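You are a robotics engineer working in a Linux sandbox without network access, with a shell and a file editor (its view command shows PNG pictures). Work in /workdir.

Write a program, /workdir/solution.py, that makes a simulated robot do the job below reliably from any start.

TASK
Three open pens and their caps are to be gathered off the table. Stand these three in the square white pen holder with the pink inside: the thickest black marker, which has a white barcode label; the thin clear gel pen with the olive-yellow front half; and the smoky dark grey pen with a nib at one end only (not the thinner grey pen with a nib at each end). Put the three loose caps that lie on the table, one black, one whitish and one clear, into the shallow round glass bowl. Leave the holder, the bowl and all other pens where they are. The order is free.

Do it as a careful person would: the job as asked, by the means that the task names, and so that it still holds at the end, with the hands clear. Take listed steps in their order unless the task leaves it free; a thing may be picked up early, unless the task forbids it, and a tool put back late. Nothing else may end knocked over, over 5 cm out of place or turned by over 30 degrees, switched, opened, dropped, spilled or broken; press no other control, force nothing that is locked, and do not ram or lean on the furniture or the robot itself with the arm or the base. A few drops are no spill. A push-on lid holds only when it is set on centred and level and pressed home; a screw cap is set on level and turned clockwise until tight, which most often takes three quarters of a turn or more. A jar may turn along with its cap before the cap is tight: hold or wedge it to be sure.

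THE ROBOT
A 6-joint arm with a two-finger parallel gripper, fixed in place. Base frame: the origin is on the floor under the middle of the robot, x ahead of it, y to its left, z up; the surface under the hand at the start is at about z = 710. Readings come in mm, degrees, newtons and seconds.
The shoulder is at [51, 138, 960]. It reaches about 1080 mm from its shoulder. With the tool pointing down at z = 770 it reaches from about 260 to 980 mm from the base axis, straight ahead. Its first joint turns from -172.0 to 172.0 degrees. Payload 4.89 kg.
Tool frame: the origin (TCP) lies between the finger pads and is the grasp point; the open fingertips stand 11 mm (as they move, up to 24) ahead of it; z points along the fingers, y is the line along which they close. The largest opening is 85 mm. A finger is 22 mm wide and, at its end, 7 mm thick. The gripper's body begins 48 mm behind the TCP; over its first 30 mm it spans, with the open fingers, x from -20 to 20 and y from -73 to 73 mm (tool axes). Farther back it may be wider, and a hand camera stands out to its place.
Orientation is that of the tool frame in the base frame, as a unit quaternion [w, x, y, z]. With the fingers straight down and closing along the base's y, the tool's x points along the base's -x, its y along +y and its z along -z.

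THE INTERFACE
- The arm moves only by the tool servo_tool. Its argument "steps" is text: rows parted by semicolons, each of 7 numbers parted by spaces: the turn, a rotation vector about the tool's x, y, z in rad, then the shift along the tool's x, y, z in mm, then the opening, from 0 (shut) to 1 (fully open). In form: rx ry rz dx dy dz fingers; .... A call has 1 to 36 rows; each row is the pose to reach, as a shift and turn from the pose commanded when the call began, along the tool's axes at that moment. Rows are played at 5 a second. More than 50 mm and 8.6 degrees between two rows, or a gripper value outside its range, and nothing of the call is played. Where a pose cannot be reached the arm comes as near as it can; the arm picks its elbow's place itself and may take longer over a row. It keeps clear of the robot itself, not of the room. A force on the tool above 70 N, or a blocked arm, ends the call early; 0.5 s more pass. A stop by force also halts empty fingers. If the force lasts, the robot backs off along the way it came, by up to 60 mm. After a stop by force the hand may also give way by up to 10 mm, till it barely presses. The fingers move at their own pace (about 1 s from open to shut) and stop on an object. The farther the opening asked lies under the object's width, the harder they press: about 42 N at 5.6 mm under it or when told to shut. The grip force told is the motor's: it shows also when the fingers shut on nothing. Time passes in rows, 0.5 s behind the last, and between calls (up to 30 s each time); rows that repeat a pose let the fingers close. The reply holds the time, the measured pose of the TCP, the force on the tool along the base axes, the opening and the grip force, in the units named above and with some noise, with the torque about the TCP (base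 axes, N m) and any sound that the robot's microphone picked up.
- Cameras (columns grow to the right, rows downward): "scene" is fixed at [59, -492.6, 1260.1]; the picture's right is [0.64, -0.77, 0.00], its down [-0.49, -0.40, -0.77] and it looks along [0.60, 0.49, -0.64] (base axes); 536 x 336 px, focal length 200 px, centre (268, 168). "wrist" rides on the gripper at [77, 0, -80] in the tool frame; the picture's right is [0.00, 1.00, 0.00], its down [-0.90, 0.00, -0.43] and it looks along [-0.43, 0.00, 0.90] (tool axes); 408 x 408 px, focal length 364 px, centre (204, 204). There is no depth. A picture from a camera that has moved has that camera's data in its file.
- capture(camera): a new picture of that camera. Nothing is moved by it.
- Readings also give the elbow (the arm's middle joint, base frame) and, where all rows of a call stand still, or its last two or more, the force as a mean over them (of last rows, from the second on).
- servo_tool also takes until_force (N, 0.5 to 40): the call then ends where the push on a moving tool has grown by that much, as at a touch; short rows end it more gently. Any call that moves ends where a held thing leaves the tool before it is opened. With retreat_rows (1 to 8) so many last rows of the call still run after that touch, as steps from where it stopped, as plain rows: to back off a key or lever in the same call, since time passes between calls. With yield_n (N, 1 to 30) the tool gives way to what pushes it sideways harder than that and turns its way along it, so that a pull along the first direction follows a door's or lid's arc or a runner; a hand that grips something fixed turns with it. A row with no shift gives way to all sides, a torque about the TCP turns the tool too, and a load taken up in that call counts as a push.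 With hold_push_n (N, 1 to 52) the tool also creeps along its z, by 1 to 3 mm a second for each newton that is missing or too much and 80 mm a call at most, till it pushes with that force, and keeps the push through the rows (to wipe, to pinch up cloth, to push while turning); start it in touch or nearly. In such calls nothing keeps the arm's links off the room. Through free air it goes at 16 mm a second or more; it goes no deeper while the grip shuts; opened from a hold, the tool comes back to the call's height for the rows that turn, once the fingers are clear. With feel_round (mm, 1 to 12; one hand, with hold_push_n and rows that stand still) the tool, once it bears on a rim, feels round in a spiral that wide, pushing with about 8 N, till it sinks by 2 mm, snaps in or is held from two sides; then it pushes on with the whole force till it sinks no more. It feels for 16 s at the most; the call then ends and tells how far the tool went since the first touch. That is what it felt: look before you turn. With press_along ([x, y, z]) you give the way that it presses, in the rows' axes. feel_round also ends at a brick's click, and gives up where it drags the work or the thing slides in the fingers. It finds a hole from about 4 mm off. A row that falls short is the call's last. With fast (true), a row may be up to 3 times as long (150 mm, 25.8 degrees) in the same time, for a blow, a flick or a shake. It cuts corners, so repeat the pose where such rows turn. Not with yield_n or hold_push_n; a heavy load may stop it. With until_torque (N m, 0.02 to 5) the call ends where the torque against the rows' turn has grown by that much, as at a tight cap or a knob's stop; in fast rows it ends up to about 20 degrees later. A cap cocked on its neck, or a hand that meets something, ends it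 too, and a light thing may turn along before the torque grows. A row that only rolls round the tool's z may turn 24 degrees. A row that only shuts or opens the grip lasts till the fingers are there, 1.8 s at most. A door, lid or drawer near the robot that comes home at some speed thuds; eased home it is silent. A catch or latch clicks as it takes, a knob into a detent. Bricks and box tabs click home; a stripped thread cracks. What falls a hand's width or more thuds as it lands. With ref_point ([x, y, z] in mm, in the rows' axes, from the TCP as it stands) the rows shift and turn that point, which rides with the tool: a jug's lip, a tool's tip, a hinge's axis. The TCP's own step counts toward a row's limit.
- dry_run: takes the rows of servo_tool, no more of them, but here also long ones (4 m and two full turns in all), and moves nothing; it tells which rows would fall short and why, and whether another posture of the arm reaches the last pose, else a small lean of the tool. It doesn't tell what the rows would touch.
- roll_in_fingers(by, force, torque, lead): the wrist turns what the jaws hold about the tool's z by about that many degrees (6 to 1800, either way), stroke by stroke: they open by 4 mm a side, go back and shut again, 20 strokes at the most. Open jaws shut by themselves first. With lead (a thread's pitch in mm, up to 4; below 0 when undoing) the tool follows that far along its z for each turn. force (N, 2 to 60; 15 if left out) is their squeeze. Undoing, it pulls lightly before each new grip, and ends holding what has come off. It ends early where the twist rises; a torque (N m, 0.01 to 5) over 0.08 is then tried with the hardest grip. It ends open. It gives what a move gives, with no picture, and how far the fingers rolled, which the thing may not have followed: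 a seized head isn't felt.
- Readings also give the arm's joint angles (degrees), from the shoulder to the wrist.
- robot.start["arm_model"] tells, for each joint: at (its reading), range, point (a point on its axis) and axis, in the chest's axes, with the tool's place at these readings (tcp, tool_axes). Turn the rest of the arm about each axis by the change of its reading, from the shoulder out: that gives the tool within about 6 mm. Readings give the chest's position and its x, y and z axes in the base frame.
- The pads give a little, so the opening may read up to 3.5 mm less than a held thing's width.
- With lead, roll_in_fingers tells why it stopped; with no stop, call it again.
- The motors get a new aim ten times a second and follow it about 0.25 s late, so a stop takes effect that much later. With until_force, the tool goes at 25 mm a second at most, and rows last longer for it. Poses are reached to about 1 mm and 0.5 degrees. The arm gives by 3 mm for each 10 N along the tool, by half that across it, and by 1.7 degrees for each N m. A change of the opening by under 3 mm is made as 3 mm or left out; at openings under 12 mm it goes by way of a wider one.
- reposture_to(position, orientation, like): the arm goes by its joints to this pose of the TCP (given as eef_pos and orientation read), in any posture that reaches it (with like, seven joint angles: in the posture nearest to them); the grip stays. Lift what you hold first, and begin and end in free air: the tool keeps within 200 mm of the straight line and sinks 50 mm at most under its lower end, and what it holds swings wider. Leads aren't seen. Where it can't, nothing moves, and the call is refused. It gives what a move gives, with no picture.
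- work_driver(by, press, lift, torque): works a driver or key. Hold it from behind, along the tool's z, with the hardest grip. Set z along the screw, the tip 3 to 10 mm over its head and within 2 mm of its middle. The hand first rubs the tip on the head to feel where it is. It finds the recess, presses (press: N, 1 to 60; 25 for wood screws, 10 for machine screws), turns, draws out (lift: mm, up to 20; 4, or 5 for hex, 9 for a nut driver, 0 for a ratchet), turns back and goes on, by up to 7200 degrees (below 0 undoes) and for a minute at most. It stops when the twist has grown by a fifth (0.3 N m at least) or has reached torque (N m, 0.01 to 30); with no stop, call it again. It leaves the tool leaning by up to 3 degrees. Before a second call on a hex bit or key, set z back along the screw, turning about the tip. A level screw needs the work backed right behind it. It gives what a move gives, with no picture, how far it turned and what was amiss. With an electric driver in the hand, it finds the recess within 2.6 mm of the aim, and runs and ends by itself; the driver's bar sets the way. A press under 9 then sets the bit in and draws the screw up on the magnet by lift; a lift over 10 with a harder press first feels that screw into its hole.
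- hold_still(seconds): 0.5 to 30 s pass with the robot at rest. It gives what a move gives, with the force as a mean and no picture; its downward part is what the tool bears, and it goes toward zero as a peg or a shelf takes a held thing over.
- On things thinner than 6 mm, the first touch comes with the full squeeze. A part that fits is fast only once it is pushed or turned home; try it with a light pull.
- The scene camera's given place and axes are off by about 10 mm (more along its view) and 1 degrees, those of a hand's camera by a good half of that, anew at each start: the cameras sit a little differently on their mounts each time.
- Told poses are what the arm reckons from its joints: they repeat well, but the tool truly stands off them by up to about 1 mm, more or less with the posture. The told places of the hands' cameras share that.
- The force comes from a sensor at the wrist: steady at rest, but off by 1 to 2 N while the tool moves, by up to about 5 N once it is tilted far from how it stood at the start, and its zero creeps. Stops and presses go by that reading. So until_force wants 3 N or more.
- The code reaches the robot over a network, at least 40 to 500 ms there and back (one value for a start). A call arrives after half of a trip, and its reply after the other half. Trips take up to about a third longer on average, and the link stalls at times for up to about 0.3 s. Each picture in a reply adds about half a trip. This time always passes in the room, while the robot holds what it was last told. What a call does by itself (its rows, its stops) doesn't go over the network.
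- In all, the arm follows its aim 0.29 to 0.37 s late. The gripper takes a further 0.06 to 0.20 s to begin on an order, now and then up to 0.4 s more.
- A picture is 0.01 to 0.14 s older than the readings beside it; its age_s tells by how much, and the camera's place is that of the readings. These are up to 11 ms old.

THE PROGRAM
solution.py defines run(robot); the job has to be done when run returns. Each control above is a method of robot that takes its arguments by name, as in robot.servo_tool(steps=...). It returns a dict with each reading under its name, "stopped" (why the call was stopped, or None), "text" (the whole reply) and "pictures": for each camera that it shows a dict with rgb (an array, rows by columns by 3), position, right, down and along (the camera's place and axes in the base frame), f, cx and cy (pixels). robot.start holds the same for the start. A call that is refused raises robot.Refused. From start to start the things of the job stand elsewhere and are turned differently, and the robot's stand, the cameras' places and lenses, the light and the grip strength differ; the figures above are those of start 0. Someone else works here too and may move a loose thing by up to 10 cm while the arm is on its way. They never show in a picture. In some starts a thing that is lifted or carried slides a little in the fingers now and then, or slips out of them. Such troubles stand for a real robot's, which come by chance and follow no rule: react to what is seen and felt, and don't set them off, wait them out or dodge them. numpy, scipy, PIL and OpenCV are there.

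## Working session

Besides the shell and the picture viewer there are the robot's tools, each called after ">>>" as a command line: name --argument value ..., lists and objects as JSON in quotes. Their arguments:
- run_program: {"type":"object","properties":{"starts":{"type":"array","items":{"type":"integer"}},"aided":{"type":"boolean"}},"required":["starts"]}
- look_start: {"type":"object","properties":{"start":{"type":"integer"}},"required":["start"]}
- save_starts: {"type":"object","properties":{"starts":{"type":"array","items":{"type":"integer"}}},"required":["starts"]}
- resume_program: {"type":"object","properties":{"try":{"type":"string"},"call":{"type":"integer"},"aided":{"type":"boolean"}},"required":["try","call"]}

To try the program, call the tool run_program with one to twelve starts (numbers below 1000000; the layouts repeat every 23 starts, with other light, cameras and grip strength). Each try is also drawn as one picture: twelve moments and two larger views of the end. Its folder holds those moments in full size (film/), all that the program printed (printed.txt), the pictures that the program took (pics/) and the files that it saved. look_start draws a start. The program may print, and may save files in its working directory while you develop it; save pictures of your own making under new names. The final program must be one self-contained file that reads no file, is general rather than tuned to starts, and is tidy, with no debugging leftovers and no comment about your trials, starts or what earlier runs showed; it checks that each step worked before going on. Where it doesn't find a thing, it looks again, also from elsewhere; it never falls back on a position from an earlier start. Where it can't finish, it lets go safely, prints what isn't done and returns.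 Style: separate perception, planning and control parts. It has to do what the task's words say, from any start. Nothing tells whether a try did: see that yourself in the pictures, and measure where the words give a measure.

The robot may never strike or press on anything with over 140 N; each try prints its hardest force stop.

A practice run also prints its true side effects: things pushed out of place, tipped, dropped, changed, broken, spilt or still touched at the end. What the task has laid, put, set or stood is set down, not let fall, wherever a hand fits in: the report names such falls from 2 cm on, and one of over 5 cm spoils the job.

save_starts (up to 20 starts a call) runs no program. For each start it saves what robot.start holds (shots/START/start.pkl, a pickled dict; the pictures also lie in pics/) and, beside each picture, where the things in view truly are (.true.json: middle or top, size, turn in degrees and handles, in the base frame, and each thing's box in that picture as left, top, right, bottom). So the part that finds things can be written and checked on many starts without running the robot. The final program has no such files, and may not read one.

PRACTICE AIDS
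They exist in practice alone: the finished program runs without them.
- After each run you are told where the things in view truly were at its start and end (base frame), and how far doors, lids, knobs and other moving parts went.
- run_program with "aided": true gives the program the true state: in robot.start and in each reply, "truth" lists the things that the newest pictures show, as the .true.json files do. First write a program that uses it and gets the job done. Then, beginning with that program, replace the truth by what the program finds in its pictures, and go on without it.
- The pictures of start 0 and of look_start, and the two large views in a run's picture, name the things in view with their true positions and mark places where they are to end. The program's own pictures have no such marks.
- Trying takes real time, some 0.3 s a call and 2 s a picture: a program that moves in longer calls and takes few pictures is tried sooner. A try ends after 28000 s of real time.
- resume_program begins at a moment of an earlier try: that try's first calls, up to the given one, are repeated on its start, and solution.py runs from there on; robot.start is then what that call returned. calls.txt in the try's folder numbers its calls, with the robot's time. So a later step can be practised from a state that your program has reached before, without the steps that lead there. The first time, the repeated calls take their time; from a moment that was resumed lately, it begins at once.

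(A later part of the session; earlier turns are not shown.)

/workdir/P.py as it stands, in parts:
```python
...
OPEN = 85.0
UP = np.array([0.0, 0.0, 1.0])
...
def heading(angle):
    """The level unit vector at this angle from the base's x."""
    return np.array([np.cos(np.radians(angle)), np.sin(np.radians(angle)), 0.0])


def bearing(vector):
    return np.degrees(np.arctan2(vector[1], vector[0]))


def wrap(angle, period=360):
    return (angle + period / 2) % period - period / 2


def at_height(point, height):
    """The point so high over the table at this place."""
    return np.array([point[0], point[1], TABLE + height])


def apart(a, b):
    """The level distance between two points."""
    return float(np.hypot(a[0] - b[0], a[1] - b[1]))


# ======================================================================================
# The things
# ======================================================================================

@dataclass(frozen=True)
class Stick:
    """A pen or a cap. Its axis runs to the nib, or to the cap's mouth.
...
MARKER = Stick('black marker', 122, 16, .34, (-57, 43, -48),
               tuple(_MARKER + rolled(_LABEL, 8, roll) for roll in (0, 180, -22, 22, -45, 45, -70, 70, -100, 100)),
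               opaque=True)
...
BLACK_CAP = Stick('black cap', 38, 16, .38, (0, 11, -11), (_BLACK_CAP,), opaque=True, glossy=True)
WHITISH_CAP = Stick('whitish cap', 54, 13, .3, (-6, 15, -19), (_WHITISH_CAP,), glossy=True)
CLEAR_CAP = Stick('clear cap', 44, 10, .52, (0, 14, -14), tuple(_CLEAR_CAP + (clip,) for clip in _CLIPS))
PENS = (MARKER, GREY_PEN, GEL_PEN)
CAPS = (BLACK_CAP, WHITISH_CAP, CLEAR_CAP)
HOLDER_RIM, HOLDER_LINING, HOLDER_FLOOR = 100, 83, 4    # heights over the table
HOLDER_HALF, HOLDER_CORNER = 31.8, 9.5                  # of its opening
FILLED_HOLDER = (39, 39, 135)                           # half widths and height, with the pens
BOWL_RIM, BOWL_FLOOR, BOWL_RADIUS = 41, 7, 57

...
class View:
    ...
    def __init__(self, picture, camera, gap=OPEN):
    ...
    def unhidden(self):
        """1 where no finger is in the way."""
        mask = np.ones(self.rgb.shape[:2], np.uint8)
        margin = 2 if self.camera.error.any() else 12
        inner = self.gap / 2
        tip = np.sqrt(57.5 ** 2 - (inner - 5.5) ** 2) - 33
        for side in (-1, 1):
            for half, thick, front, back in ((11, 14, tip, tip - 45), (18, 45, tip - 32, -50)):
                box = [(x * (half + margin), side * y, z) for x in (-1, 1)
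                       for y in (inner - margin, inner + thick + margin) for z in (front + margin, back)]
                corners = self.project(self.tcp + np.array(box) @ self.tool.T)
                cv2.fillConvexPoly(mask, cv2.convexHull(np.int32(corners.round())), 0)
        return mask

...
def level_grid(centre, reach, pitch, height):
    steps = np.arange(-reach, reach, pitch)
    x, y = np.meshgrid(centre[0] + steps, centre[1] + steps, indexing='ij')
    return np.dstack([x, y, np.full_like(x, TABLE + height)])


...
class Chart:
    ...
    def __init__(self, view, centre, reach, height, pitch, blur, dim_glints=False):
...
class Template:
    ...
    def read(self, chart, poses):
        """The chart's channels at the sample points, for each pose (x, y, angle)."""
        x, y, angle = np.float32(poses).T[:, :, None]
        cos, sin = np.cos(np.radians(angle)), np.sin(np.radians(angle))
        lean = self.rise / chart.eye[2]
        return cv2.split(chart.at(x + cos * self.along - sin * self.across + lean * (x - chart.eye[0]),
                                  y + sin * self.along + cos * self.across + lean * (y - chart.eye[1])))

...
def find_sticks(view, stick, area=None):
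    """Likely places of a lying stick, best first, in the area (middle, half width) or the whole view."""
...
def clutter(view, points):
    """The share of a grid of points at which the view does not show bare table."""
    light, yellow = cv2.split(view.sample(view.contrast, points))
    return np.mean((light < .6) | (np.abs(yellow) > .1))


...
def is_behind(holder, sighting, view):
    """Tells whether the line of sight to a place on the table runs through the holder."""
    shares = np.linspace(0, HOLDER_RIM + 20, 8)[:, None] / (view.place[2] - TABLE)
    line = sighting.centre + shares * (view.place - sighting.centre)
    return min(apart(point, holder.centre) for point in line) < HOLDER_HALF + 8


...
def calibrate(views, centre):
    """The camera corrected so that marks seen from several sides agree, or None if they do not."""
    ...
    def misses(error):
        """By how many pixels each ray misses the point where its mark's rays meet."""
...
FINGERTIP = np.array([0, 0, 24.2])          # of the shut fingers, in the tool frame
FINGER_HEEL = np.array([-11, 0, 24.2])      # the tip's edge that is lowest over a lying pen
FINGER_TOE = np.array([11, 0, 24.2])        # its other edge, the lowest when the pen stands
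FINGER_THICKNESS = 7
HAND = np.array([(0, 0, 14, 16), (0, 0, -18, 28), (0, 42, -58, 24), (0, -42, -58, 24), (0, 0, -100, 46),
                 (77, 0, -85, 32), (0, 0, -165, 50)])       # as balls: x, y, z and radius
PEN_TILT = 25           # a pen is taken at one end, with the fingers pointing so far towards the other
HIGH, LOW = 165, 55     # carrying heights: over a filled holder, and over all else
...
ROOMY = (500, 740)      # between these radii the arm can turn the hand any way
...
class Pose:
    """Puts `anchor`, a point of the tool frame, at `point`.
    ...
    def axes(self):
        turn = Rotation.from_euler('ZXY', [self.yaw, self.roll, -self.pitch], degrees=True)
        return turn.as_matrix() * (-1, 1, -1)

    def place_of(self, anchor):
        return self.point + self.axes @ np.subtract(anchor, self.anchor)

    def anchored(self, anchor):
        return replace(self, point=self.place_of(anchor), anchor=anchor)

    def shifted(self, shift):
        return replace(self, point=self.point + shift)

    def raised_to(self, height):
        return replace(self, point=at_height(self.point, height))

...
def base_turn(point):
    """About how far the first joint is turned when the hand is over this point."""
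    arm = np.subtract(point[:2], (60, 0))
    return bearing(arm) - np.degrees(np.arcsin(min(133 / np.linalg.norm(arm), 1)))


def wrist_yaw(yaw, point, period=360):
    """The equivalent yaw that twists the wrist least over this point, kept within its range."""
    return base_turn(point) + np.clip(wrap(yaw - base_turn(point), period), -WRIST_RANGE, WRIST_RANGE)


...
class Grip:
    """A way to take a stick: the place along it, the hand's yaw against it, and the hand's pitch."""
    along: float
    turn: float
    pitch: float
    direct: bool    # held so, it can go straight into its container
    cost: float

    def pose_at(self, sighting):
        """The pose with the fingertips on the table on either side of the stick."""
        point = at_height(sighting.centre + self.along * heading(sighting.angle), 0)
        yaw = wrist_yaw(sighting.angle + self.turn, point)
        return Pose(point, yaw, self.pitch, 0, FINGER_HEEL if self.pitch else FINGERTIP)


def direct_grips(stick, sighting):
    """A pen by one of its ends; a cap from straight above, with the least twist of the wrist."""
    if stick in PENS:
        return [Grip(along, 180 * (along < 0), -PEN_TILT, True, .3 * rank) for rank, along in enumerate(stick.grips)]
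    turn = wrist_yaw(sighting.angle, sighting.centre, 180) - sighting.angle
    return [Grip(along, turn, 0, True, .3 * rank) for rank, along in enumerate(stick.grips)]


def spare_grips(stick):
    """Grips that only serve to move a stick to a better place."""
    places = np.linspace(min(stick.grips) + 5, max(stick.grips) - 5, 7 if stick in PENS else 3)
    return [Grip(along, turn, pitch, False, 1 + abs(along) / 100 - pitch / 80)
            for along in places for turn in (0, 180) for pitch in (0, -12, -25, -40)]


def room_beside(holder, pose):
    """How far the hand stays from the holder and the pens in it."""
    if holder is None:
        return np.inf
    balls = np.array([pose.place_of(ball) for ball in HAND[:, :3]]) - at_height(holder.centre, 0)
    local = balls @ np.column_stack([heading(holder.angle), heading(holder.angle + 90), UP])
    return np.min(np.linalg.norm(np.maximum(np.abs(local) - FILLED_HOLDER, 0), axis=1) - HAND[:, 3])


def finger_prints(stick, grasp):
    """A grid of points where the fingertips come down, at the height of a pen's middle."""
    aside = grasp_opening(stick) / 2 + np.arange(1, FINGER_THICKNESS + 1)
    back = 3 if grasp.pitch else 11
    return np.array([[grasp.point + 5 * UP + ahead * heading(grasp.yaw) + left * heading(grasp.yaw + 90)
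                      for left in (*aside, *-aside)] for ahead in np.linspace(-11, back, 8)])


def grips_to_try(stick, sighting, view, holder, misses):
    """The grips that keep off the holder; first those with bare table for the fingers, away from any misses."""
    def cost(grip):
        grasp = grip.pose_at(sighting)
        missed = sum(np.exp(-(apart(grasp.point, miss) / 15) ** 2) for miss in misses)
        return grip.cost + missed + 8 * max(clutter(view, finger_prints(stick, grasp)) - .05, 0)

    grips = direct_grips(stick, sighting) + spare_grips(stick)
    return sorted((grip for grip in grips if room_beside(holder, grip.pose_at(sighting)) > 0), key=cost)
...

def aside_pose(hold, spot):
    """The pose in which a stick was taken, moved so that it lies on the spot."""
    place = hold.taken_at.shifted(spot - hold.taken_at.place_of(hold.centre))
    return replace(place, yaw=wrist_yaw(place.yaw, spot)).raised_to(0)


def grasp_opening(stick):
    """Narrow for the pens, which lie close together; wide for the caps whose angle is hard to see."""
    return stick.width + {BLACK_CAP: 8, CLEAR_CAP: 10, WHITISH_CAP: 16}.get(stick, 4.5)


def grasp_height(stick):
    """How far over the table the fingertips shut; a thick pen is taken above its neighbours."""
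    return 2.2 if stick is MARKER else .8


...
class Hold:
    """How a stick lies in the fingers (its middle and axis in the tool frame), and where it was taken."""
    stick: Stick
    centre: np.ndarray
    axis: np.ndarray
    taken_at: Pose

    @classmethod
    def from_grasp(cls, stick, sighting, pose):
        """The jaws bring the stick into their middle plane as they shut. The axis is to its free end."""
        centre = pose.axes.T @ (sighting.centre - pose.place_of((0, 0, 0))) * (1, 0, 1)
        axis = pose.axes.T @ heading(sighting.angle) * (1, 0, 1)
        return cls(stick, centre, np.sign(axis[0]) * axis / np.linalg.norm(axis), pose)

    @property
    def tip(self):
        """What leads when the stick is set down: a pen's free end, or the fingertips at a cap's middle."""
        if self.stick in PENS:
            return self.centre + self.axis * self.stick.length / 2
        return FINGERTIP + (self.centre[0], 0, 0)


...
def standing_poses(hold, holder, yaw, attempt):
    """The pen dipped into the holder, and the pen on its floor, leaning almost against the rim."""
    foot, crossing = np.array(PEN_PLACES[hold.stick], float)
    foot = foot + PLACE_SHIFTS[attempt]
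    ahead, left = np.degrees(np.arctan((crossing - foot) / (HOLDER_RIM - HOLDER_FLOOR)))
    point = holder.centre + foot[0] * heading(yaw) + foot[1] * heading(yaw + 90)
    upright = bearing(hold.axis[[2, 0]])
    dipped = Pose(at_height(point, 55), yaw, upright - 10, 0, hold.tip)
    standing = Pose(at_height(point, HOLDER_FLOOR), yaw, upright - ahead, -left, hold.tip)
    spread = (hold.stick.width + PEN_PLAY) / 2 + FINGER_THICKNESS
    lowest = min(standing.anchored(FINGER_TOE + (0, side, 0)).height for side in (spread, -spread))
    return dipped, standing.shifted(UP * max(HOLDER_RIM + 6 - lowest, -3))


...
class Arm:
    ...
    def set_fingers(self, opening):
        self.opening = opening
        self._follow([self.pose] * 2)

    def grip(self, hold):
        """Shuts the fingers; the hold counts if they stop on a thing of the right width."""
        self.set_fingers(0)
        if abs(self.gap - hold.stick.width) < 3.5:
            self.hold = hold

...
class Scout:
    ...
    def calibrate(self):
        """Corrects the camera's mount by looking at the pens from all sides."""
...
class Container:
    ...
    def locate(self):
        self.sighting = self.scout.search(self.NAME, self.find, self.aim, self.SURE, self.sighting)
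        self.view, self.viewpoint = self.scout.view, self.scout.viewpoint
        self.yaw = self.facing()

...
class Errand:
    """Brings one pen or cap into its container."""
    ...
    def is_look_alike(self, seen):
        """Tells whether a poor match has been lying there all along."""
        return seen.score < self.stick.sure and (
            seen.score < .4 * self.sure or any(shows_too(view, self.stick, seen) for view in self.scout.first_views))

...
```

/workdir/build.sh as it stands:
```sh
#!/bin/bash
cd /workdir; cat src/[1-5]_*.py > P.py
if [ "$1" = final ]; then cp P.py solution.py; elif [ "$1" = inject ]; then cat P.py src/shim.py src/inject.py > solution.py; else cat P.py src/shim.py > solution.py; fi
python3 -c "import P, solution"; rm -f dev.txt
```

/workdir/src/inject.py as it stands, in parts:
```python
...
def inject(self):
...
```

```bash
cd /workdir && cat src/4*.py src/inject.py src/shim.py
```

```text
# ======================================================================================
# Control
# ======================================================================================

class Arm:
    """Moves the hand and keeps watch on what it holds."""
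    ROWS_PER_CALL = 36
    TOUCH = 3.5     # N

    def __init__(self, robot):
        self.robot = robot
        self.reading = robot.start
        self.opening = OPEN
        self.hold = None
        self.let_go_at = None

    @property
    def gap(self):
        return self.reading['finger_gap']

    @property
    def pose(self):
        """The measured pose, anchored at the tip of the fingers or of what they hold."""
        tcp, axes = tool_pose(self.reading)
        yaw, roll, tilt = Rotation.from_matrix(axes * (-1, 1, -1)).as_euler('ZXY', degrees=True)
        joints = self.reading['joint angles']
        by_joints = joints[0] - joints[-1]
        pose = Pose(tcp, by_joints + wrap(yaw - by_joints), -tilt, roll)
        return pose.anchored(self.hold.tip if self.hold else FINGERTIP)

    def picture(self):
        return self.robot.capture(camera='wrist')['pictures']['wrist']

    def _steps(self, poses):
        """The poses as rows, whose rotation vectors run on without a jump at the half turn."""
        tcp, axes = tool_pose(self.reading)
        rows, turn = [], np.zeros(3)
        for pose in poses:
            last, turn = turn, Rotation.from_matrix(axes.T @ pose.axes).as_rotvec()
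            if np.linalg.norm(turn - last) > np.pi:
                turn *= 1 - 2 * np.pi / np.linalg.norm(turn)
            rows.append((*turn, *axes.T @ (pose.place_of((0, 0, 0)) - tcp), self.opening / OPEN))
        return '; '.join(' '.join(f'{value:.5f}' for value in row) for row in rows)

    def _follow(self, poses, **options):
        """Goes through the poses; tells why it stopped short, if it did."""
        for first in range(0, len(poses), self.ROWS_PER_CALL):
            try:
                self.reading = self.robot.servo_tool(steps=self._steps(poses[first:first + self.ROWS_PER_CALL]),
                                                     **options)
            except self.robot.Refused as refusal:
                raise OutOfReach(f'a move was refused ({refusal})') from None
            if self.hold and self.gap < self.hold.stick.width / 2:
                self._lose_hold()
                raise Slipped('it slipped out of the fingers')
            if self.reading['stopped']:
                return self.reading['stopped']
        return None

    def can_reach(self, goal):
        stops = [self.pose] + route(self.pose, goal)
        poses = [pose for start, end in zip(stops, stops[1:]) for pose in path(start, end, 50, False)]
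        some = poses[::-(1 + len(poses) // self.ROWS_PER_CALL)][::-1]
        with suppress(self.robot.Refused):
            return not self.robot.dry_run(steps=self._steps(some))['text'].startswith('would fall short')
        return False

    def move(self, goal, step=40, opening=None):
        """A free move, ending at rest."""
        if opening is not None:
            self.opening = opening
        stopped = self._follow(path(self.pose, goal, step, True) + [goal] * 2)
        if stopped:
            raise Trouble(f'a move was stopped ({stopped})')
        if np.linalg.norm(self.pose.place_of(goal.anchor) - goal.point) > 8:
            raise OutOfReach('a pose is out of reach')

    def rise(self, height, step=40):
        if self.pose.height < height:
            self.move(self.pose.raised_to(height), step)

    def travel(self, goal):
        """Goes to a pose by a safe route. Empty fingers open once they are clear of the table."""
        for stop in route(self.pose, goal):
            self.move(stop, opening=OPEN if not self.hold and self.pose.height >= LOW - 5 else None)

    def feel(self, goal, step=2):
        """Moves slowly until something is touched; tells whether it was."""
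        return bool(self._follow(path(self.pose, goal, step, False) + [goal], until_force=self.TOUCH))

    def set_fingers(self, opening):
        self.opening = opening
        self._follow([self.pose] * 2)

    def grip(self, hold):
        """Shuts the fingers; the hold counts if they stop on a thing of the right width."""
        self.set_fingers(0)
        if abs(self.gap - hold.stick.width) < 3.5:
            self.hold = hold

    def _lose_hold(self):
        self.let_go_at = self.pose.place_of(self.hold.centre)
        self.hold = None

    def release(self, play=5):
        if self.hold:
            self._lose_hold()
        self.set_fingers(min(self.gap + play, OPEN))


_RNG = None; _M = None
def inject(self):
    global _RNG, _M
    arm = self.arm
    if _RNG is None:
        e = arm.robot.start['eef_pos']; _RNG = np.random.default_rng(int(abs(e[0] * 100 + e[1] * 1000)) + SALT)
        _M = self.sighting.centre
    if hasattr(self, 'dropped'): return
    self.dropped = True
    r = _RNG; u = r.random(); H = self.holder.sighting
    if self.stick not in WHICH: return
    kind = 'big' if u < .35 else 'small' if u < .6 else 'near'
    for _ in range(300):
        h = r.uniform(32, 45)
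        if kind == 'big': t = _M + (r.uniform(-70, 50), r.uniform(-230, -130), 0)
        elif kind == 'small': t = _M + (r.uniform(-30, 70), r.uniform(-80, -5), 0)
        elif self.stick in PENS: t = H.centre + r.uniform(50, 100) * heading(r.uniform(0, 360)); h = r.uniform(30, 70)
        else:
            B = self.container.sighting.centre; t = B + r.uniform(68, 90) * heading(bearing(_M - B) + r.uniform(-70, 70)); h = r.uniform(48, 55)
        goal = replace(arm.pose.anchored(arm.hold.centre), point=at_height(t, h), yaw=wrist_yaw(r.uniform(0, 360), t))
        ends = [goal.place_of(arm.hold.centre + k * arm.hold.axis * self.stick.length / 2) for k in np.linspace(-1, 1, 9)]
        if min(apart(p, H.centre) for p in ends) > 54 and room_beside(H, goal) > 15 and t[0] < _M[0] + 400 and arm.can_reach(goal): break
    else: return
    arm.travel(goal); arm.release(20); arm.rise(HIGH, 15)
    raise Slipped('DROPPED ' + kind)
SALT = 0
WHICH = PENS + CAPS


# ---- development shim ----
import pickle as _pk, sys as _sys, time as _time, traceback as _tb
_run = run
_LOG = []
_NAMES = ('thick black marker','grey rollerball pen','olive gel pen','thick marker cap','rollerball cap','olive gel pen cap','pen holder','frosted glass bowl')
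_OUT = open('dev.txt', 'w')
_print = print
def print(*a):
    _print(*a, file=_OUT); _OUT.flush()
    if str(a[0]).startswith(('All', 'Not')): _print(*a)
def _who():
    f = _sys._getframe(2); n = []
    while f and f.f_code.co_name != 'run':
        n.append(f.f_code.co_name); f = f.f_back
    return '/'.join(x for x in n[::-1] if x[0] not in '_<')
class _Spy:
    def __init__(s, robot): s.r = robot; s.start = robot.start; s.Refused = robot.Refused; s.n = 0; s.T = {}; s.last = robot.start; s.truth(robot.start)
    def servo_tool(s, **k):
        r = s.r.servo_tool(**k); s.n += 1; s.last = r
        _print(s.n, _who(), r['time_s'], r['eef_pos'], r['finger_gap'], r['ft_force'], r['joint angles'][-1], (r['stopped'] or '')[:150], file=_OUT)
        s.truth(r)
        return r
    def dry_run(s, **k):
        r = s.r.dry_run(**k); s.n += 1
        if s.n < 3 or 'short' in r['text']: _print(s.n, 'dry', r['text'][:150], file=_OUT)
        return r
    def capture(s, **k):
        r = s.r.capture(**k); s.n += 1
        _LOG.append((_who(), dict(r, n=s.n, last={k: v for k, v in s.last.items() if k != 'pictures'})))
        _print(s.n, _who(), 'PIC', len(_LOG) - 1, file=_OUT)
        s.truth(r)
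        return r
    def truth(s, r):
        for t in r.get('truth', []):
            now = (t['centre'], t.get('yaw'), t.get('tilt'))
            if s.T.get(t['name']) != now and (t['name'] in s.T or t['name'] in _NAMES): _print('   truth', t['name'], now, file=_OUT)
            s.T[t['name']] = now
    def __getattr__(s, k): return getattr(s.r, k)
def _wrap(name):
    f = globals()[name]
    def g(view, *a, **k):
        out = f(view, *a, **k)
        _print('   ', name, (a[0] if a else k['stick']).name if a or k else '', [(np.round(s.centre[:2], 1).tolist(), round(float(s.angle), 1), round(float(s.score), 2)) for s in out[:2]], file=_OUT)
        return out
    globals()[name] = g
for _n in ('find_sticks', 'find_holders', 'find_bowls'): _wrap(_n)
def _show(name, tag):
    f = globals()[name]
    def g(*a):
        out = f(*a); _print(tag, out, file=_OUT); return out
    globals()[name] = g
_show('changed_area', 'covered'); _show('hidden_lining', 'dipped')
_cal = calibrate
def calibrate(v, c):
    cam = _cal(v, c); _print('    calibrated', cam and (cam.error * [1, 1, 1, 57.3, 57.3, 57.3]).round(2), file=_OUT)
    _pk.dump(cam and (cam.place, cam.axes, cam.error), open('cam.pkl', 'wb')); return cam
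_pick = Errand.pick
def pick(self, grip):
    _print('    grip', self.stick.name, round(grip.along), round(grip.turn), grip.pitch, grip.direct, 'score', round(self.sighting.score, 2), 'room', np.round(room_beside(self.holder.sighting, grip.pose_at(self.sighting))), file=_OUT)
    ok = _pick(self, grip)
    if 'inject' in globals(): inject(self)
    return ok
Errand.pick = pick
def run(robot):
    t = _time.process_time()
    try: _run(_Spy(robot))
    except Exception: _tb.print_exc(file=_OUT); _print(_tb.format_exc()[-600:])
    finally:
        _print('cpu', round(_time.process_time() - t), file=_OUT); _OUT.close(); _pk.dump(_LOG, open('log.pkl', 'wb'))
```

```bash
cd /workdir && cat src/5*.py
```

```text
# ======================================================================================
# The job
# ======================================================================================

def best_of(sightings, least):
    return sightings[0] if sightings and sightings[0].score > least else None


def is_near(sighting):
    return 300 < apart(sighting.centre, (0, 0)) < 1120


def is_same(stick, one, other):
    """Tells whether two sightings agree; a cap may be taken either way round."""
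    period = 360 if stick in PENS else 180
    return apart(one.centre, other.centre) < 6 and abs(wrap(one.angle - other.angle, period)) < 12


class Scout:
    """Moves the camera about to find things."""

    def __init__(self, arm):
        self.arm = arm
        self.camera = Camera.as_told(arm.reading, arm.picture())
        self.view = self.viewpoint = None   # the latest ones
        self.overview = []      # the views of the latest survey
        self.first_views = []   # taken before anything was touched
        self.sweeps = 0
        self.inland = None      # a place well inside the table

    def look(self):
        self.view = View(self.arm.picture(), self.camera, self.arm.gap)
        return self.view

    def look_from(self, pose):
        self.arm.travel(pose)
        self.viewpoint = pose
        return self.look()

    def tour(self, poses):
        """The views from those poses that are in reach, if need be with the hand tilted outwards."""
        views = []
        for pose in poses:
            tilted = (replace(pose, pitch=pose.pitch + tilt) for tilt in (0, 12, 24, 36))
            pose = next(filter(self.arm.can_reach, tilted), None)
            if pose:
                with suppress(OutOfReach):
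                    views.append(self.look_from(pose))
        return views

    def survey(self):
        self.overview = self.tour(survey_viewpoints(self.camera, self.sweeps))
        self.sweeps += 1
        return self.overview

    def calibrate(self):
        """Corrects the camera's mount by looking at the pens from all sides."""
        for _ in range(2):
            leads = [replace(lead, score=lead.score / pen.sure)
                     for view in self.survey() for pen in PENS for lead in find_sticks(view, pen)
                     if is_near(lead)]
            for lead in distinct(leads, 80)[:2]:
                views = self.tour(calibration_viewpoints(self.camera, lead.centre))
                camera = calibrate(views, lead.centre) if len(views) > 3 else None
                if camera:
                    self.camera, self.inland = camera, lead.centre
                    self.overview = [View(view.picture, camera) for view in self.overview]
                    self.first_views = self.overview + [View(view.picture, camera) for view in views]
                    return
        raise Trouble('the camera could not be calibrated')

    def close_in(self, find, aim, sure, lead):
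        """Looks closely at a lead, until the thing is seen surely and about where the camera was aimed."""
        for retry in range(3):
            seen = best_of([s for view in self.tour([aim(lead, retry)]) for s in find(view)], sure / 2)
            if seen is None or seen.score > sure and apart(seen.centre, lead.centre) < 35:
                return seen
            lead = seen
        return None

    def search(self, name, find, aim, sure, last_seen):
        """Follows up leads: the last known place, what lies around it, and then new surveys."""
        def leads_in(views):
            leads = distinct([s for view in views for s in find(view) if s.score > .4 * sure and is_near(s)], 30)
            return [lead for lead in leads[:3] if lead.score > leads[0].score / 2]

        def all_leads():
            known = [last_seen] if last_seen else leads_in(self.overview)
            if known:
                yield known[0]
                yield from leads_in(self.tour(nearby_viewpoints(self.camera, known[0].centre)))
                yield from known[1:]
            if not self.arm.hold:
                yield from leads_in(self.survey())
                yield from leads_in(self.survey())

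        for lead in all_leads():
            found = self.close_in(find, aim, sure, lead)
            if found:
                return found
        raise (Trouble if self.arm.hold else NotFound)(f'the {name} was not found')


class Container:
    """Keeps track of a container, and of how it looked inside when it was last seen."""

    def __init__(self, arm, scout):
        self.arm, self.scout = arm, scout
        self.sighting = self.view = self.viewpoint = None
        self.yaw = None     # kept from thing to thing, so that each has a place of its own

    def locate(self):
        self.sighting = self.scout.search(self.NAME, self.find, self.aim, self.SURE, self.sighting)
        self.view, self.viewpoint = self.scout.view, self.scout.viewpoint
        self.yaw = self.facing()

    def has_more(self):
        """Looks again from the same pose; tells whether something has come in."""
        before, self.view = self.view, self.scout.look_from(self.viewpoint)
        return changed_area(before, self.view, at_height(self.sighting.centre, self.LEVEL), self.RADIUS) > 60


class Holder(Container):
    NAME, SURE, LEVEL, RADIUS = 'holder', .72, HOLDER_RIM, 38

    def find(self, view):
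        return find_holders(view)

    def aim(self, lead, retry):
        return holder_viewpoint(self.scout.camera, lead, retry)

    def facing(self):
        return holder_facing(self.sighting, self.yaw)

    def receive(self, hold):
        """Stands the held pen in the holder."""
        for attempt in range(len(PLACE_SHIFTS)):
            self.locate()
            dipped, standing = standing_poses(hold, self.sighting, self.yaw, attempt)
            self.arm.move(dipped.raised_to(HIGH - 15), step=25)
            if not self.arm.feel(dipped, step=4) and self.surrounds_pen():
                self.arm.feel(standing, step=2.5)
                if self.arm.pose.height < max(standing.height + 4, HOLDER_FLOOR + 16):
                    self.arm.release(PEN_PLAY)
                    here = self.arm.pose
                    self.arm.move(here.shifted(-45 * here.axes[:, 2] + 10 * UP), step=8)
                    self.arm.rise(HIGH + 20)
                    return
            self.arm.rise(HIGH - 15, step=10)
        raise Trouble('it would not go into the holder')

    def surrounds_pen(self):
        """Tells whether the lining shows round the dipped pen."""
        return hidden_lining(self.scout.look(), self.sighting) < .75


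class Bowl(Container):
    NAME, SURE, LEVEL, RADIUS = 'bowl', .5, BOWL_FLOOR + 5, BOWL_RADIUS - 9

    def find(self, view):
        return find_bowls(view)

    def aim(self, lead, retry):
        return bowl_viewpoint(self.scout.inland, lead, retry)

    def facing(self):
        return wrist_yaw(self.viewpoint.yaw if self.yaw is None else self.yaw, self.sighting.centre)

    def receive(self, hold):
        """Lays the held cap in the bowl, whose floor is felt to be higher than the table."""
        for attempt in range(len(PLACE_SHIFTS)):
            self.locate()
            goal = laying_pose(hold, self.sighting, self.yaw, attempt)
            self.arm.move(goal.raised_to(LOW), step=25)
            self.arm.feel(goal.raised_to(-4))
            if BOWL_FLOOR / 2 < self.arm.pose.height - hold.taken_at.height < BOWL_FLOOR + 18:
                self.arm.release()
                self.arm.rise(LOW + 15, step=10)
                return
            self.arm.rise(LOW, step=10)
        raise Trouble('it would not go into the bowl')


class Errand:
    """Brings one pen or cap into its container."""
    ATTEMPTS = 10

    def __init__(self, stick, container, holder):
        self.stick, self.container, self.holder = stick, container, holder
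        self.arm, self.scout = container.arm, container.scout
        self.sighting = None
        self.misses = []        # where grasps have failed
        self.lenient = False    # it is not on the bare table, so it may lie among the other pens
        self.fell_in = False    # it slipped over its container, and there seems to be more in that
        self.done = False

    def run(self):
        for attempt in range(self.ATTEMPTS):
            try:
                self.deliver(attempt)
            except NotFound as trouble:
                print(trouble)
                self.done = self.fell_in
                if self.lenient:
                    return
                self.lenient = True
            except Trouble as trouble:
                print(f'{self.stick.name}: {trouble}')
                self.free_hand()
            if self.done:
                return

    def deliver(self, attempt):
        container = self.container
        if container.sighting is None:
            container.locate()
        aim = partial(stick_viewpoint, self.scout.camera, self.stick)
        self.sighting = self.scout.search(self.stick.name, self.find, aim, self.sure, self.sighting)
        self.fell_in = False
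        if self.stick in CAPS and apart(self.sighting.centre, container.sighting.centre) < BOWL_RADIUS - 12:
            self.done = True
            return
        clear = self.sighting.score > self.stick.sure
        grip = self.hover(attempt)
        try:
            if self.pick(grip) and grip.direct and clear:
                container.receive(self.arm.hold)
                self.done = container.has_more()
            else:
                self.lay_aside()
        except Slipped as slip:
            print(f'{self.stick.name}: {slip}')
            self.fell_in = apart(self.arm.let_go_at, container.sighting.centre) < 80 and container.has_more()
        self.sighting = replace(self.sighting, centre=at_height(self.arm.let_go_at, 0))

    @property
    def sure(self):
        return self.stick.sure * (.5 if self.lenient else 1)

    def find(self, view, area=None):
        """Likely places, but for those where the holder is what the camera sees, and mere look-alikes."""
        holder = self.holder.sighting
        return [seen for seen in find_sticks(view, self.stick, area)
                if not (holder and is_behind(holder, seen, view) or self.lenient and self.is_look_alike(seen))]

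    def is_look_alike(self, seen):
        """Tells whether a poor match has been lying there all along."""
        return seen.score < self.stick.sure and (
            seen.score < .4 * self.sure or any(shows_too(view, self.stick, seen) for view in self.scout.first_views))

    def choose_grip(self):
        for grip in grips_to_try(self.stick, self.sighting, self.scout.view, self.holder.sighting, self.misses):
            if self.arm.can_reach(grip.pose_at(self.sighting)):
                return grip
        raise OutOfReach('it lies out of reach')

    def hover(self, attempt):
        """Brings the hand over the stick until a fresh picture shows it as expected; gives the grip."""
        for _ in range(3):
            expected, grip = self.sighting, self.choose_grip()
            view = self.scout.look_from(hover_pose(grip.pose_at(expected), self.holder.sighting, attempt))
            seen = self.find(view, (expected.centre, self.stick.length / 2 + 50))
            best = best_of(seen, self.sure / 2)
            if best and is_same(self.stick, best, expected):
                self.sighting = replace(best, angle=expected.angle + wrap(best.angle - expected.angle, 180))
                return grip
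            if not best_of(seen, self.sure):
                break
            self.sighting = best
        raise Trouble('it is no longer where it was')

    def pick(self, grip):
        """Feels for the table beside the stick, shuts and lifts; tells whether the fingers got right down.

        Once other places have failed, they may also shut on top of the things that it lies on.
        """
        grasp = grip.pose_at(self.sighting)
        self.arm.move(grasp.raised_to(self.arm.pose.height - 20), step=8, opening=grasp_opening(self.stick))
        self.arm.feel(grasp.raised_to(-4))
        touch = self.arm.pose.anchored(grasp.anchor).height
        is_down = touch < 3
        if is_down or len(self.misses) >= 2 and touch < 25:
            self.arm.move(grasp.raised_to(touch + grasp_height(self.stick) * is_down))
            self.arm.grip(Hold.from_grasp(self.stick, self.sighting, self.arm.pose.anchored(grasp.anchor)))
        if not self.arm.hold:
            self.misses.append(grasp.point)
            raise Trouble('the fingers did not get it' if is_down else 'the fingers came down on something')
        self.arm.move(grasp.raised_to(LOW), step=12)
        return is_down

    def lay_aside(self):
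        """Lays the held stick on a bare part of the table, where it can be seen and taken well."""
        spots = bare_spots(self.scout.overview, self.scout.inland, self.holder.sighting)
        place = next(filter(self.arm.can_reach, (aside_pose(self.arm.hold, spot) for spot in spots)), None)
        if place is None:
            raise OutOfReach('there is no room to lay it aside')
        self.lower_to(place)
        self.arm.release()
        self.arm.rise(LOW, step=10)

    def lower_to(self, place):
        self.arm.travel(place.shifted(30 * UP))
        self.arm.feel(place.raised_to(-4))

    def free_hand(self):
        """Sets down what is held where it was taken, and lifts the hand."""
        with suppress(Trouble):
            if self.arm.hold:
                self.lower_to(self.arm.hold.taken_at)
        with suppress(Trouble):
            if self.arm.hold:
                self.arm.feel(self.arm.pose.raised_to(-4), step=4)
        with suppress(Trouble):
            self.arm.release()
            self.arm.rise(HIGH, step=15)


def run(robot):
    arm = Arm(robot)
    scout = Scout(arm)
    holder, bowl = Holder(arm, scout), Bowl(arm, scout)
    errands = [Errand(stick, holder if stick in PENS else bowl, holder) for stick in PENS + CAPS]
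    try:
        scout.calibrate()
        for errand in 2 * errands:
            if not errand.done:
                errand.run()
        arm.rise(HIGH + 50)
    except Trouble as trouble:
        print(trouble)
    left = [errand.stick.name for errand in errands if not errand.done]
    if left:
        print('Not done: ' + ', '.join(left))
    else:
        print('All three pens stand in the holder and all three caps lie in the bowl.')
```

```bash
cd /workdir && rm -rf src_v5 && cp -r src src_v5 && python3 - <<'EOF'
import re
def sub(path, old, new):
    s = open(path).read()
    assert s.count(old) == 1, (path, old[:60], s.count(old))
    open(path, 'w').write(s.replace(old, new))

H, Pc, Pl, C, J = ('src/1_head.py', 'src/2_perception.py', 'src/3_planning.py', 'src/4_control.py', 'src/5_job.py')

sub(H, '''    return float(np.hypot(a[0] - b[0], a[1] - b[1]))
''', '''    return float(np.hypot(a[0] - b[0], a[1] - b[1]))


def finger_reach(opening):
    """How far the fingertips stand ahead of the TCP; they swing on an arc."""
    return np.sqrt(57.5 ** 2 - (opening / 2 - 5.5) ** 2) - 33
''')
sub(H, '''FILLED_HOLDER = (39, 39, 135)                           # half widths and height, with the pens
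''', '')
sub(Pc, '''        inner = self.gap / 2
        tip = np.sqrt(57.5 ** 2 - (inner - 5.5) ** 2) - 33
''', '''        inner, tip = self.gap / 2, finger_reach(self.gap)
''')

sub(Pl, '''FINGER_HEEL = np.array([-11, 0, 24.2])      # the tip's edge that is lowest over a lying pen
FINGER_TOE = np.array([11, 0, 24.2])        # its other edge, the lowest when the pen stands
FINGER_THICKNESS = 7
HAND = np.array([(0, 0, 14, 16), (0, 0, -18, 28), (0, 42, -58, 24), (0, -42, -58, 24), (0, 0, -100, 46),
                 (77, 0, -85, 32), (0, 0, -165, 50)])       # as balls: x, y, z and radius
''', '''FINGER_HALF_WIDTH, FINGER_THICKNESS = 11, 7
''')

sub(Pl, '''    """A way to take a stick: the place along it, the hand's yaw against it, and the hand's pitch."""
    along: float
    turn: float
    pitch: float
    direct: bool    # held so, it can go straight into its container
    cost: float

    def pose_at(self, sighting):
        """The pose with the fingertips on the table on either side of the stick."""
        point = at_height(sighting.centre + self.along * heading(sighting.angle), 0)
        yaw = wrist_yaw(sighting.angle + self.turn, point)
        return Pose(point, yaw, self.pitch, 0, FINGER_HEEL if self.pitch else FINGERTIP)
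''', '''    """A way to take a stick."""
    stick: Stick
    turn: float     # the hand's yaw against the stick's axis
    ahead: float    # how far from its middle the fingers come down, along that yaw
    pitch: float
    cost: float
    direct: bool = False    # held so, it can go straight into its container

    @property
    def lengthwise(self):
        return abs(self.turn) == 90

    @property
    def span(self):
        return self.stick.length if self.lengthwise else self.stick.width

    @property
    def opening(self):
        """Narrow for the pens, which lie close together; wide for the caps whose angle is hard to see."""
        return self.span + {BLACK_CAP: 8, CLEAR_CAP: 10, WHITISH_CAP: 16}.get(self.stick, 4.5)

    @property
    def lift(self):
        """How far over the table the fingertips start to shut; a thick pen is taken above its neighbours."""
        if self.lengthwise:
            return 1.5 + finger_reach(self.span) - finger_reach(self.opening)
        return 2.2 if self.stick is MARKER else .8

    def pose_at(self, sighting):
        """The pose with the fingertips' lowest edge on the table, on either side of the stick."""
        yaw = sighting.angle + self.turn
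        point = at_height(sighting.centre + self.ahead * heading(yaw), 0)
        edge = (FINGER_HALF_WIDTH * np.sign(self.pitch), 0, finger_reach(self.opening))
        return Pose(point, wrist_yaw(yaw, point), self.pitch, 0, edge)
''')

s = open(Pl).read()
a, b = s.index('def direct_grips'), s.index('def aside_pose')
s = s[:a] + '''def direct_grips(stick, sighting):
    """A pen by one of its ends; a cap from straight above, with the least twist of the wrist."""
    if stick in PENS:
        return [Grip(stick, 180 * (along < 0), abs(along), -PEN_TILT, .3 * rank, True)
                for rank, along in enumerate(stick.grips)]
    reverse = abs(wrap(sighting.angle - base_turn(sighting.centre))) > 90
    return [Grip(stick, 180 * reverse, -along if reverse else along, 0, .3 * rank, True)
            for rank, along in enumerate(stick.grips)]


def spare_grips(stick):
    """Grips that only serve to move a stick to a better place; a cap also fits in lengthwise."""
    places = np.linspace(min(stick.grips) + 5, max(stick.grips) - 5, 7 if stick in PENS else 3)
    grips = [Grip(stick, turn, sign * along, pitch, 1 + abs(along) / 100 - pitch / 80)
             for along in places for turn, sign in ((0, 1), (180, -1)) for pitch in (0, -12, -25, -40)]
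    if stick in CAPS:
        grips += [Grip(stick, turn, ahead, pitch, 2 + abs(ahead) / 100) for turn in (90, -90)
                  for ahead, pitch in ((0, 0), (7, 0), (-7, 0), (16, -12), (11, -25))]
    return grips


@dataclass(frozen=True)
class Obstacle:
    """An upright square box with rounded corners."""
    place: Sighting
    half_width: float
    corner: float
    height: float

    def room_for(self, pose, opening):
        """How far the hand stays from it."""
        balls = hand_balls(opening)
        centres = np.array([pose.place_of(ball) for ball in balls[:, :3]]) - at_height(self.place.centre, 0)
        level = np.abs(centres @ np.column_stack([heading(self.place.angle), heading(self.place.angle + 90)]))
        beside = np.linalg.norm(np.maximum(level - self.half_width + self.corner, 0), axis=1) - self.corner
        above = centres[:, 2] - self.height
        return np.min(np.hypot(np.maximum(beside, 0), np.maximum(above, 0)) - balls[:, 3])


def hand_balls(opening):
    """The fingers, the gripper, its camera and the wrist as balls: x, y, z in the tool frame, and radius."""
    fingers = [(x, side * (opening / 2 + radius), finger_reach(opening) - back, radius)
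               for x in (-7, 7) for side in (-1, 1) for back, radius in ((4, 4), (22, 5), (46, 12))]
    return np.array(fingers + [(0, 42, -58, 24), (0, -42, -58, 24), (0, 0, -100, 46),
                               (77, 0, -85, 32), (0, 0, -165, 50)])


def finger_prints(grip, grasp):
    """A grid of points where the fingertips come down, at the height of a pen's middle."""
    aside = grip.opening / 2 + np.arange(1, FINGER_THICKNESS + 1)
    lengths = np.linspace(-FINGER_HALF_WIDTH, 3 if grip.pitch else FINGER_HALF_WIDTH, 8)
    return np.array([[grasp.point + 5 * UP + ahead * heading(grasp.yaw) + left * heading(grasp.yaw + 90)
                      for left in (*aside, *-aside)] for ahead in lengths])


def grips_to_try(stick, sighting, view, obstacles, misses):
    """The grips that keep off the obstacles; first those with bare table for the fingers, away from any misses."""
    def has_room(grip):
        return all(obstacle.room_for(grip.pose_at(sighting), grip.opening) > 0 for obstacle in obstacles)

    def cost(grip):
        grasp = grip.pose_at(sighting)
        missed = sum(np.exp(-(apart(grasp.point, miss) / 15) ** 2) for miss in misses)
        return grip.cost + missed + 8 * max(clutter(view, finger_prints(grip, grasp)) - .05, 0)

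    return sorted(filter(has_room, direct_grips(stick, sighting) + spare_grips(stick)), key=cost)


def hover_pose(grasp, obstacles, retry):
    """The last view before a grasp: low, unless something tall is near; each retry shifts the glare."""
    low = grasp.raised_to(LOW + 10)
    roomy_enough = all(obstacle.height < LOW or obstacle.room_for(low, OPEN) > 50 for obstacle in obstacles)
    pose = low if roomy_enough else grasp.raised_to(HIGH)
    return pose.shifted((0, 25, -25)[retry % 3] * heading(grasp.yaw + 90))


def bare_spots(views, inland, obstacles):
    """Places on the table where the arm has room, the barest first."""
    spots = [inland + radius * heading(angle) for radius in (100, 160) for angle in range(0, 360, 20)]
    spots = [spot for spot in spots if ROOMY[0] < apart(spot, (0, 0)) < ROOMY[1]
             and all(apart(spot, obstacle.place.centre) > 90 + obstacle.height for obstacle in obstacles)]
    return sorted(spots, key=lambda spot: min(clutter(view, level_grid(spot, 90, 3, 5)) for view in views))


''' + s[b:]
a, b = s.index('def grasp_opening'), s.index('@dataclass(frozen=True)\nclass Hold')
s = s[:a] + s[b:]
open(Pl, 'w').write(s)

sub(Pl, '''    """How a stick lies in the fingers (its middle and axis in the tool frame), and where it was taken."""
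    stick: Stick
    centre: np.ndarray
    axis: np.ndarray
    taken_at: Pose

    @classmethod
    def from_grasp(cls, stick, sighting, pose):
        """The jaws bring the stick into their middle plane as they shut. The axis is to its free end."""
        centre = pose.axes.T @ (sighting.centre - pose.place_of((0, 0, 0))) * (1, 0, 1)
        axis = pose.axes.T @ heading(sighting.angle) * (1, 0, 1)
        return cls(stick, centre, np.sign(axis[0]) * axis / np.linalg.norm(axis), pose)
''', '''    """How a stick lies in the fingers, and where it was taken."""
    stick: Stick
    centre: np.ndarray  # in the tool frame
    slant: float        # from the tool's z towards its x, to the stick's free end
    taken_at: Pose

    @classmethod
    def from_grasp(cls, stick, sighting, pose):
        """The jaws bring the stick into their middle plane as they shut."""
        centre = pose.axes.T @ (sighting.centre - pose.place_of((0, 0, 0))) * (1, 0, 1)
        x, _, z = pose.axes.T @ heading(sighting.angle)
        return cls(stick, centre, bearing((z, x)) % 180, pose)
''')
sub(Pl, '''            return self.centre + self.axis * self.stick.length / 2
''', '''            return self.centre + heading(self.slant)[[1, 2, 0]] * self.stick.length / 2
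''')
sub(Pl, '''    upright = bearing(hold.axis[[2, 0]])
    dipped = Pose(at_height(point, 55), yaw, upright - 10, 0, hold.tip)
    standing = Pose(at_height(point, HOLDER_FLOOR), yaw, upright - ahead, -left, hold.tip)
''', '''    dipped = Pose(at_height(point, 55), yaw, hold.slant - 10, 0, hold.tip)
    standing = Pose(at_height(point, HOLDER_FLOOR), yaw, hold.slant - ahead, -left, hold.tip)
''')
sub(Pl, "standing.anchored(FINGER_TOE + (0, side, 0)).height", "standing.anchored(FINGERTIP + (FINGER_HALF_WIDTH, side, 0)).height")

sub(C, '''    def grip(self, hold):
        """Shuts the fingers; the hold counts if they stop on a thing of the right width."""
        self.set_fingers(0)
        if abs(self.gap - hold.stick.width) < 3.5:
''', '''    def grip(self, hold, span):
        """Shuts the fingers; the hold counts if they stop on a thing of the right size."""
        self.set_fingers(0)
        if abs(self.gap - span) < 3.5:
''')

sub(J, '''    def has_more(self):''', '''    @property
    def obstacle(self):
        return Obstacle(self.sighting, *self.BULK)

    def has_more(self):''')
sub(J, '''    NAME, SURE, LEVEL, RADIUS = 'holder', .72, HOLDER_RIM, 38
''', '''    NAME, SURE, LEVEL, RADIUS = 'holder', .72, HOLDER_RIM, 38
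    BULK = (39, 5, HOLDER_RIM + 35)     # with the pens in it
''')
sub(J, '''    NAME, SURE, LEVEL, RADIUS = 'bowl', .5, BOWL_FLOOR + 5, BOWL_RADIUS - 9
''', '''    NAME, SURE, LEVEL, RADIUS = 'bowl', .5, BOWL_FLOOR + 5, BOWL_RADIUS - 9
    BULK = (BOWL_RADIUS + 2, BOWL_RADIUS + 2, BOWL_RIM)
''')
sub(J, '''    def __init__(self, stick, container, holder):
        self.stick, self.container, self.holder = stick, container, holder
        self.arm, self.scout = container.arm, container.scout
''', '''    def __init__(self, stick, holder, bowl):
        self.stick, self.holder, self.bowl = stick, holder, bowl
        self.container = holder if stick in PENS else bowl
        self.arm, self.scout = holder.arm, holder.scout
''')
sub(J, '''        if container.sighting is None:
            container.locate()
''', '''        if attempt:
            container.locate()
''')
sub(J, '''    def find(self, view, area=None):
        """Likely places, but for those where the holder is what the camera sees, and mere look-alikes."""
        holder = self.holder.sighting
        return [seen for seen in find_sticks(view, self.stick, area)
                if not (holder and is_behind(holder, seen, view) or self.lenient and self.is_look_alike(seen))]
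''', '''    @property
    def obstacles(self):
        return self.holder.obstacle, self.bowl.obstacle

    def find(self, view, area=None):
        """Likely places, but for those where the holder is what the camera sees, and mere look-alikes."""
        return [seen for seen in find_sticks(view, self.stick, area)
                if not (is_behind(self.holder.sighting, seen, view) or self.lenient and self.is_look_alike(seen))]
''')
sub(J, "self.scout.view, self.holder.sighting, self.misses", "self.scout.view, self.obstacles, self.misses")
sub(J, "hover_pose(grip.pose_at(expected), self.holder.sighting, attempt)", "hover_pose(grip.pose_at(expected), self.obstacles, attempt)")
sub(J, "opening=grasp_opening(self.stick))", "opening=grip.opening)")
sub(J, "touch + grasp_height(self.stick) * is_down", "touch + grip.lift * is_down")
sub(J, "self.arm.pose.anchored(grasp.anchor)))\n", "self.arm.pose.anchored(grasp.anchor)), grip.span)\n")
sub(J, "self.scout.inland, self.holder.sighting)", "self.scout.inland, self.obstacles)")
sub(J, '''    errands = [Errand(stick, holder if stick in PENS else bowl, holder) for stick in PENS + CAPS]
    try:
        scout.calibrate()
''', '''    errands = [Errand(stick, holder, bowl) for stick in PENS + CAPS]
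    try:
        scout.calibrate()
        holder.locate()
        bowl.locate()
''')

sub('src/shim.py', "round(grip.along), round(grip.turn)", "round(grip.ahead), round(grip.turn)")
sub('src/shim.py', "np.round(room_beside(self.holder.sighting, grip.pose_at(self.sighting)))", "[round(float(o.room_for(grip.pose_at(self.sighting), grip.opening))) for o in self.obstacles]")
sub('src/inject.py', "k * arm.hold.axis * self", "k * heading(arm.hold.slant)[[1, 2, 0]] * self")
sub('src/inject.py', "room_beside(H, goal) > 15", "self.holder.obstacle.room_for(goal, 30) > 15")
sub('src/inject.py', "kind = 'big' if u < .35 else 'small' if u < .6 else 'near'", "kind = 'big' if u < PB else 'small' if u < PS else 'near'")
sub('src/inject.py', "WHICH = PENS + CAPS", "WHICH = CAPS; PB = PS = 0")
EOF
./build.sh inject; awk 'length>120{print FILENAME": "FNR}' src/[1-5]*.py; python3 -m pyflakes P.py 2>/dev/null; cat story.py; cat judge.py
```

```text
import sys,re,glob
N={'black marker':'thick black marker','smoky grey pen':'grey rollerball pen','olive gel pen':'olive gel pen','black cap':'thick marker cap','whitish cap':'rollerball cap','clear cap':'olive gel pen cap'}
for pat in sys.argv[1:]:
  for d in sorted(glob.glob(f'runs/{pat}*')):
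    out=[];pic=0;cur=None;last=None
    for l in open(d+'/dev.txt').read().splitlines():
        if ' PIC ' in l: pic=l.split()[-1]
        m=re.match(r'    grip (.*? (?:pen|cap|marker)) (-?\d+) (-?\d+) (-?\d+) (\w)\w+ score (\S+) room (\S+)',l)
        if m:
            if m[1]!=cur: cur=m[1]; out.append('\n '+cur+':')
            out.append(f'[#{pic} {m[2]},{m[4]}{"" if m[5]=="T" else "s"} {m[6][1:]}'+(f' r{m[7][:-2]}' if float(m[7])<60 else '')+']')
        elif 'pick/grip/set' in l: out.append('g'+re.search(r'\] ([\d.]+) \[',l).group(1))
        elif 'lay_aside/release' in l: out.append('ASIDE')
        elif 'receive/release' in l: out.append('IN')
        elif re.match(r'[a-zA-Z]',l) and not re.match('covered|dipped|cpu|All',l):
            t=l.split(': ')[-1]
            for a,b in (('the fingers came down on something','blocked'),('the fingers did not get it','missed'),('it slipped out of the fingers','SLIP'),('it is no longer where it was','gone'),('DROPPED ','D-')): t=t.replace(a,b)
            out.append(re.sub('the .* was not found','NOTFOUND',t)[:70]+(f'#{pic}' if 'found' in t or t=='gone' else ''))
    print(d,' '.join(out))
import sys,re,glob,numpy as np
N=('thick black marker','grey rollerball pen','olive gel pen','thick marker cap','rollerball cap','olive gel pen cap')
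for pat in sys.argv[1:]:
  for d in sorted(glob.glob(f'runs/{pat}*')):
    T={};F={}
    for l in open(d+'/dev.txt'):
        m=re.match(r'   truth (.*?) (\(\[.*)',l)
        if m: T[m[1]]=eval(m[2]); F.setdefault(m[1],T[m[1]])
    o=[]
    for n in N:
        c=np.array(T[n][0]); h=np.array(T['pen holder' if n in N[:3] else 'frosted glass bowl'][0])
        o.append(f"{np.hypot(*(c-h)[:2]):.0f}/{c[2]-710:.0f}/{T[n][2]}")
    print(d,*o,'| moved:',[(n,round(float(np.linalg.norm(np.subtract(T[n][0],F[n][0]))))) for n in T if n not in N and np.linalg.norm(np.subtract(T[n][0],F[n][0]))>1.5])
```

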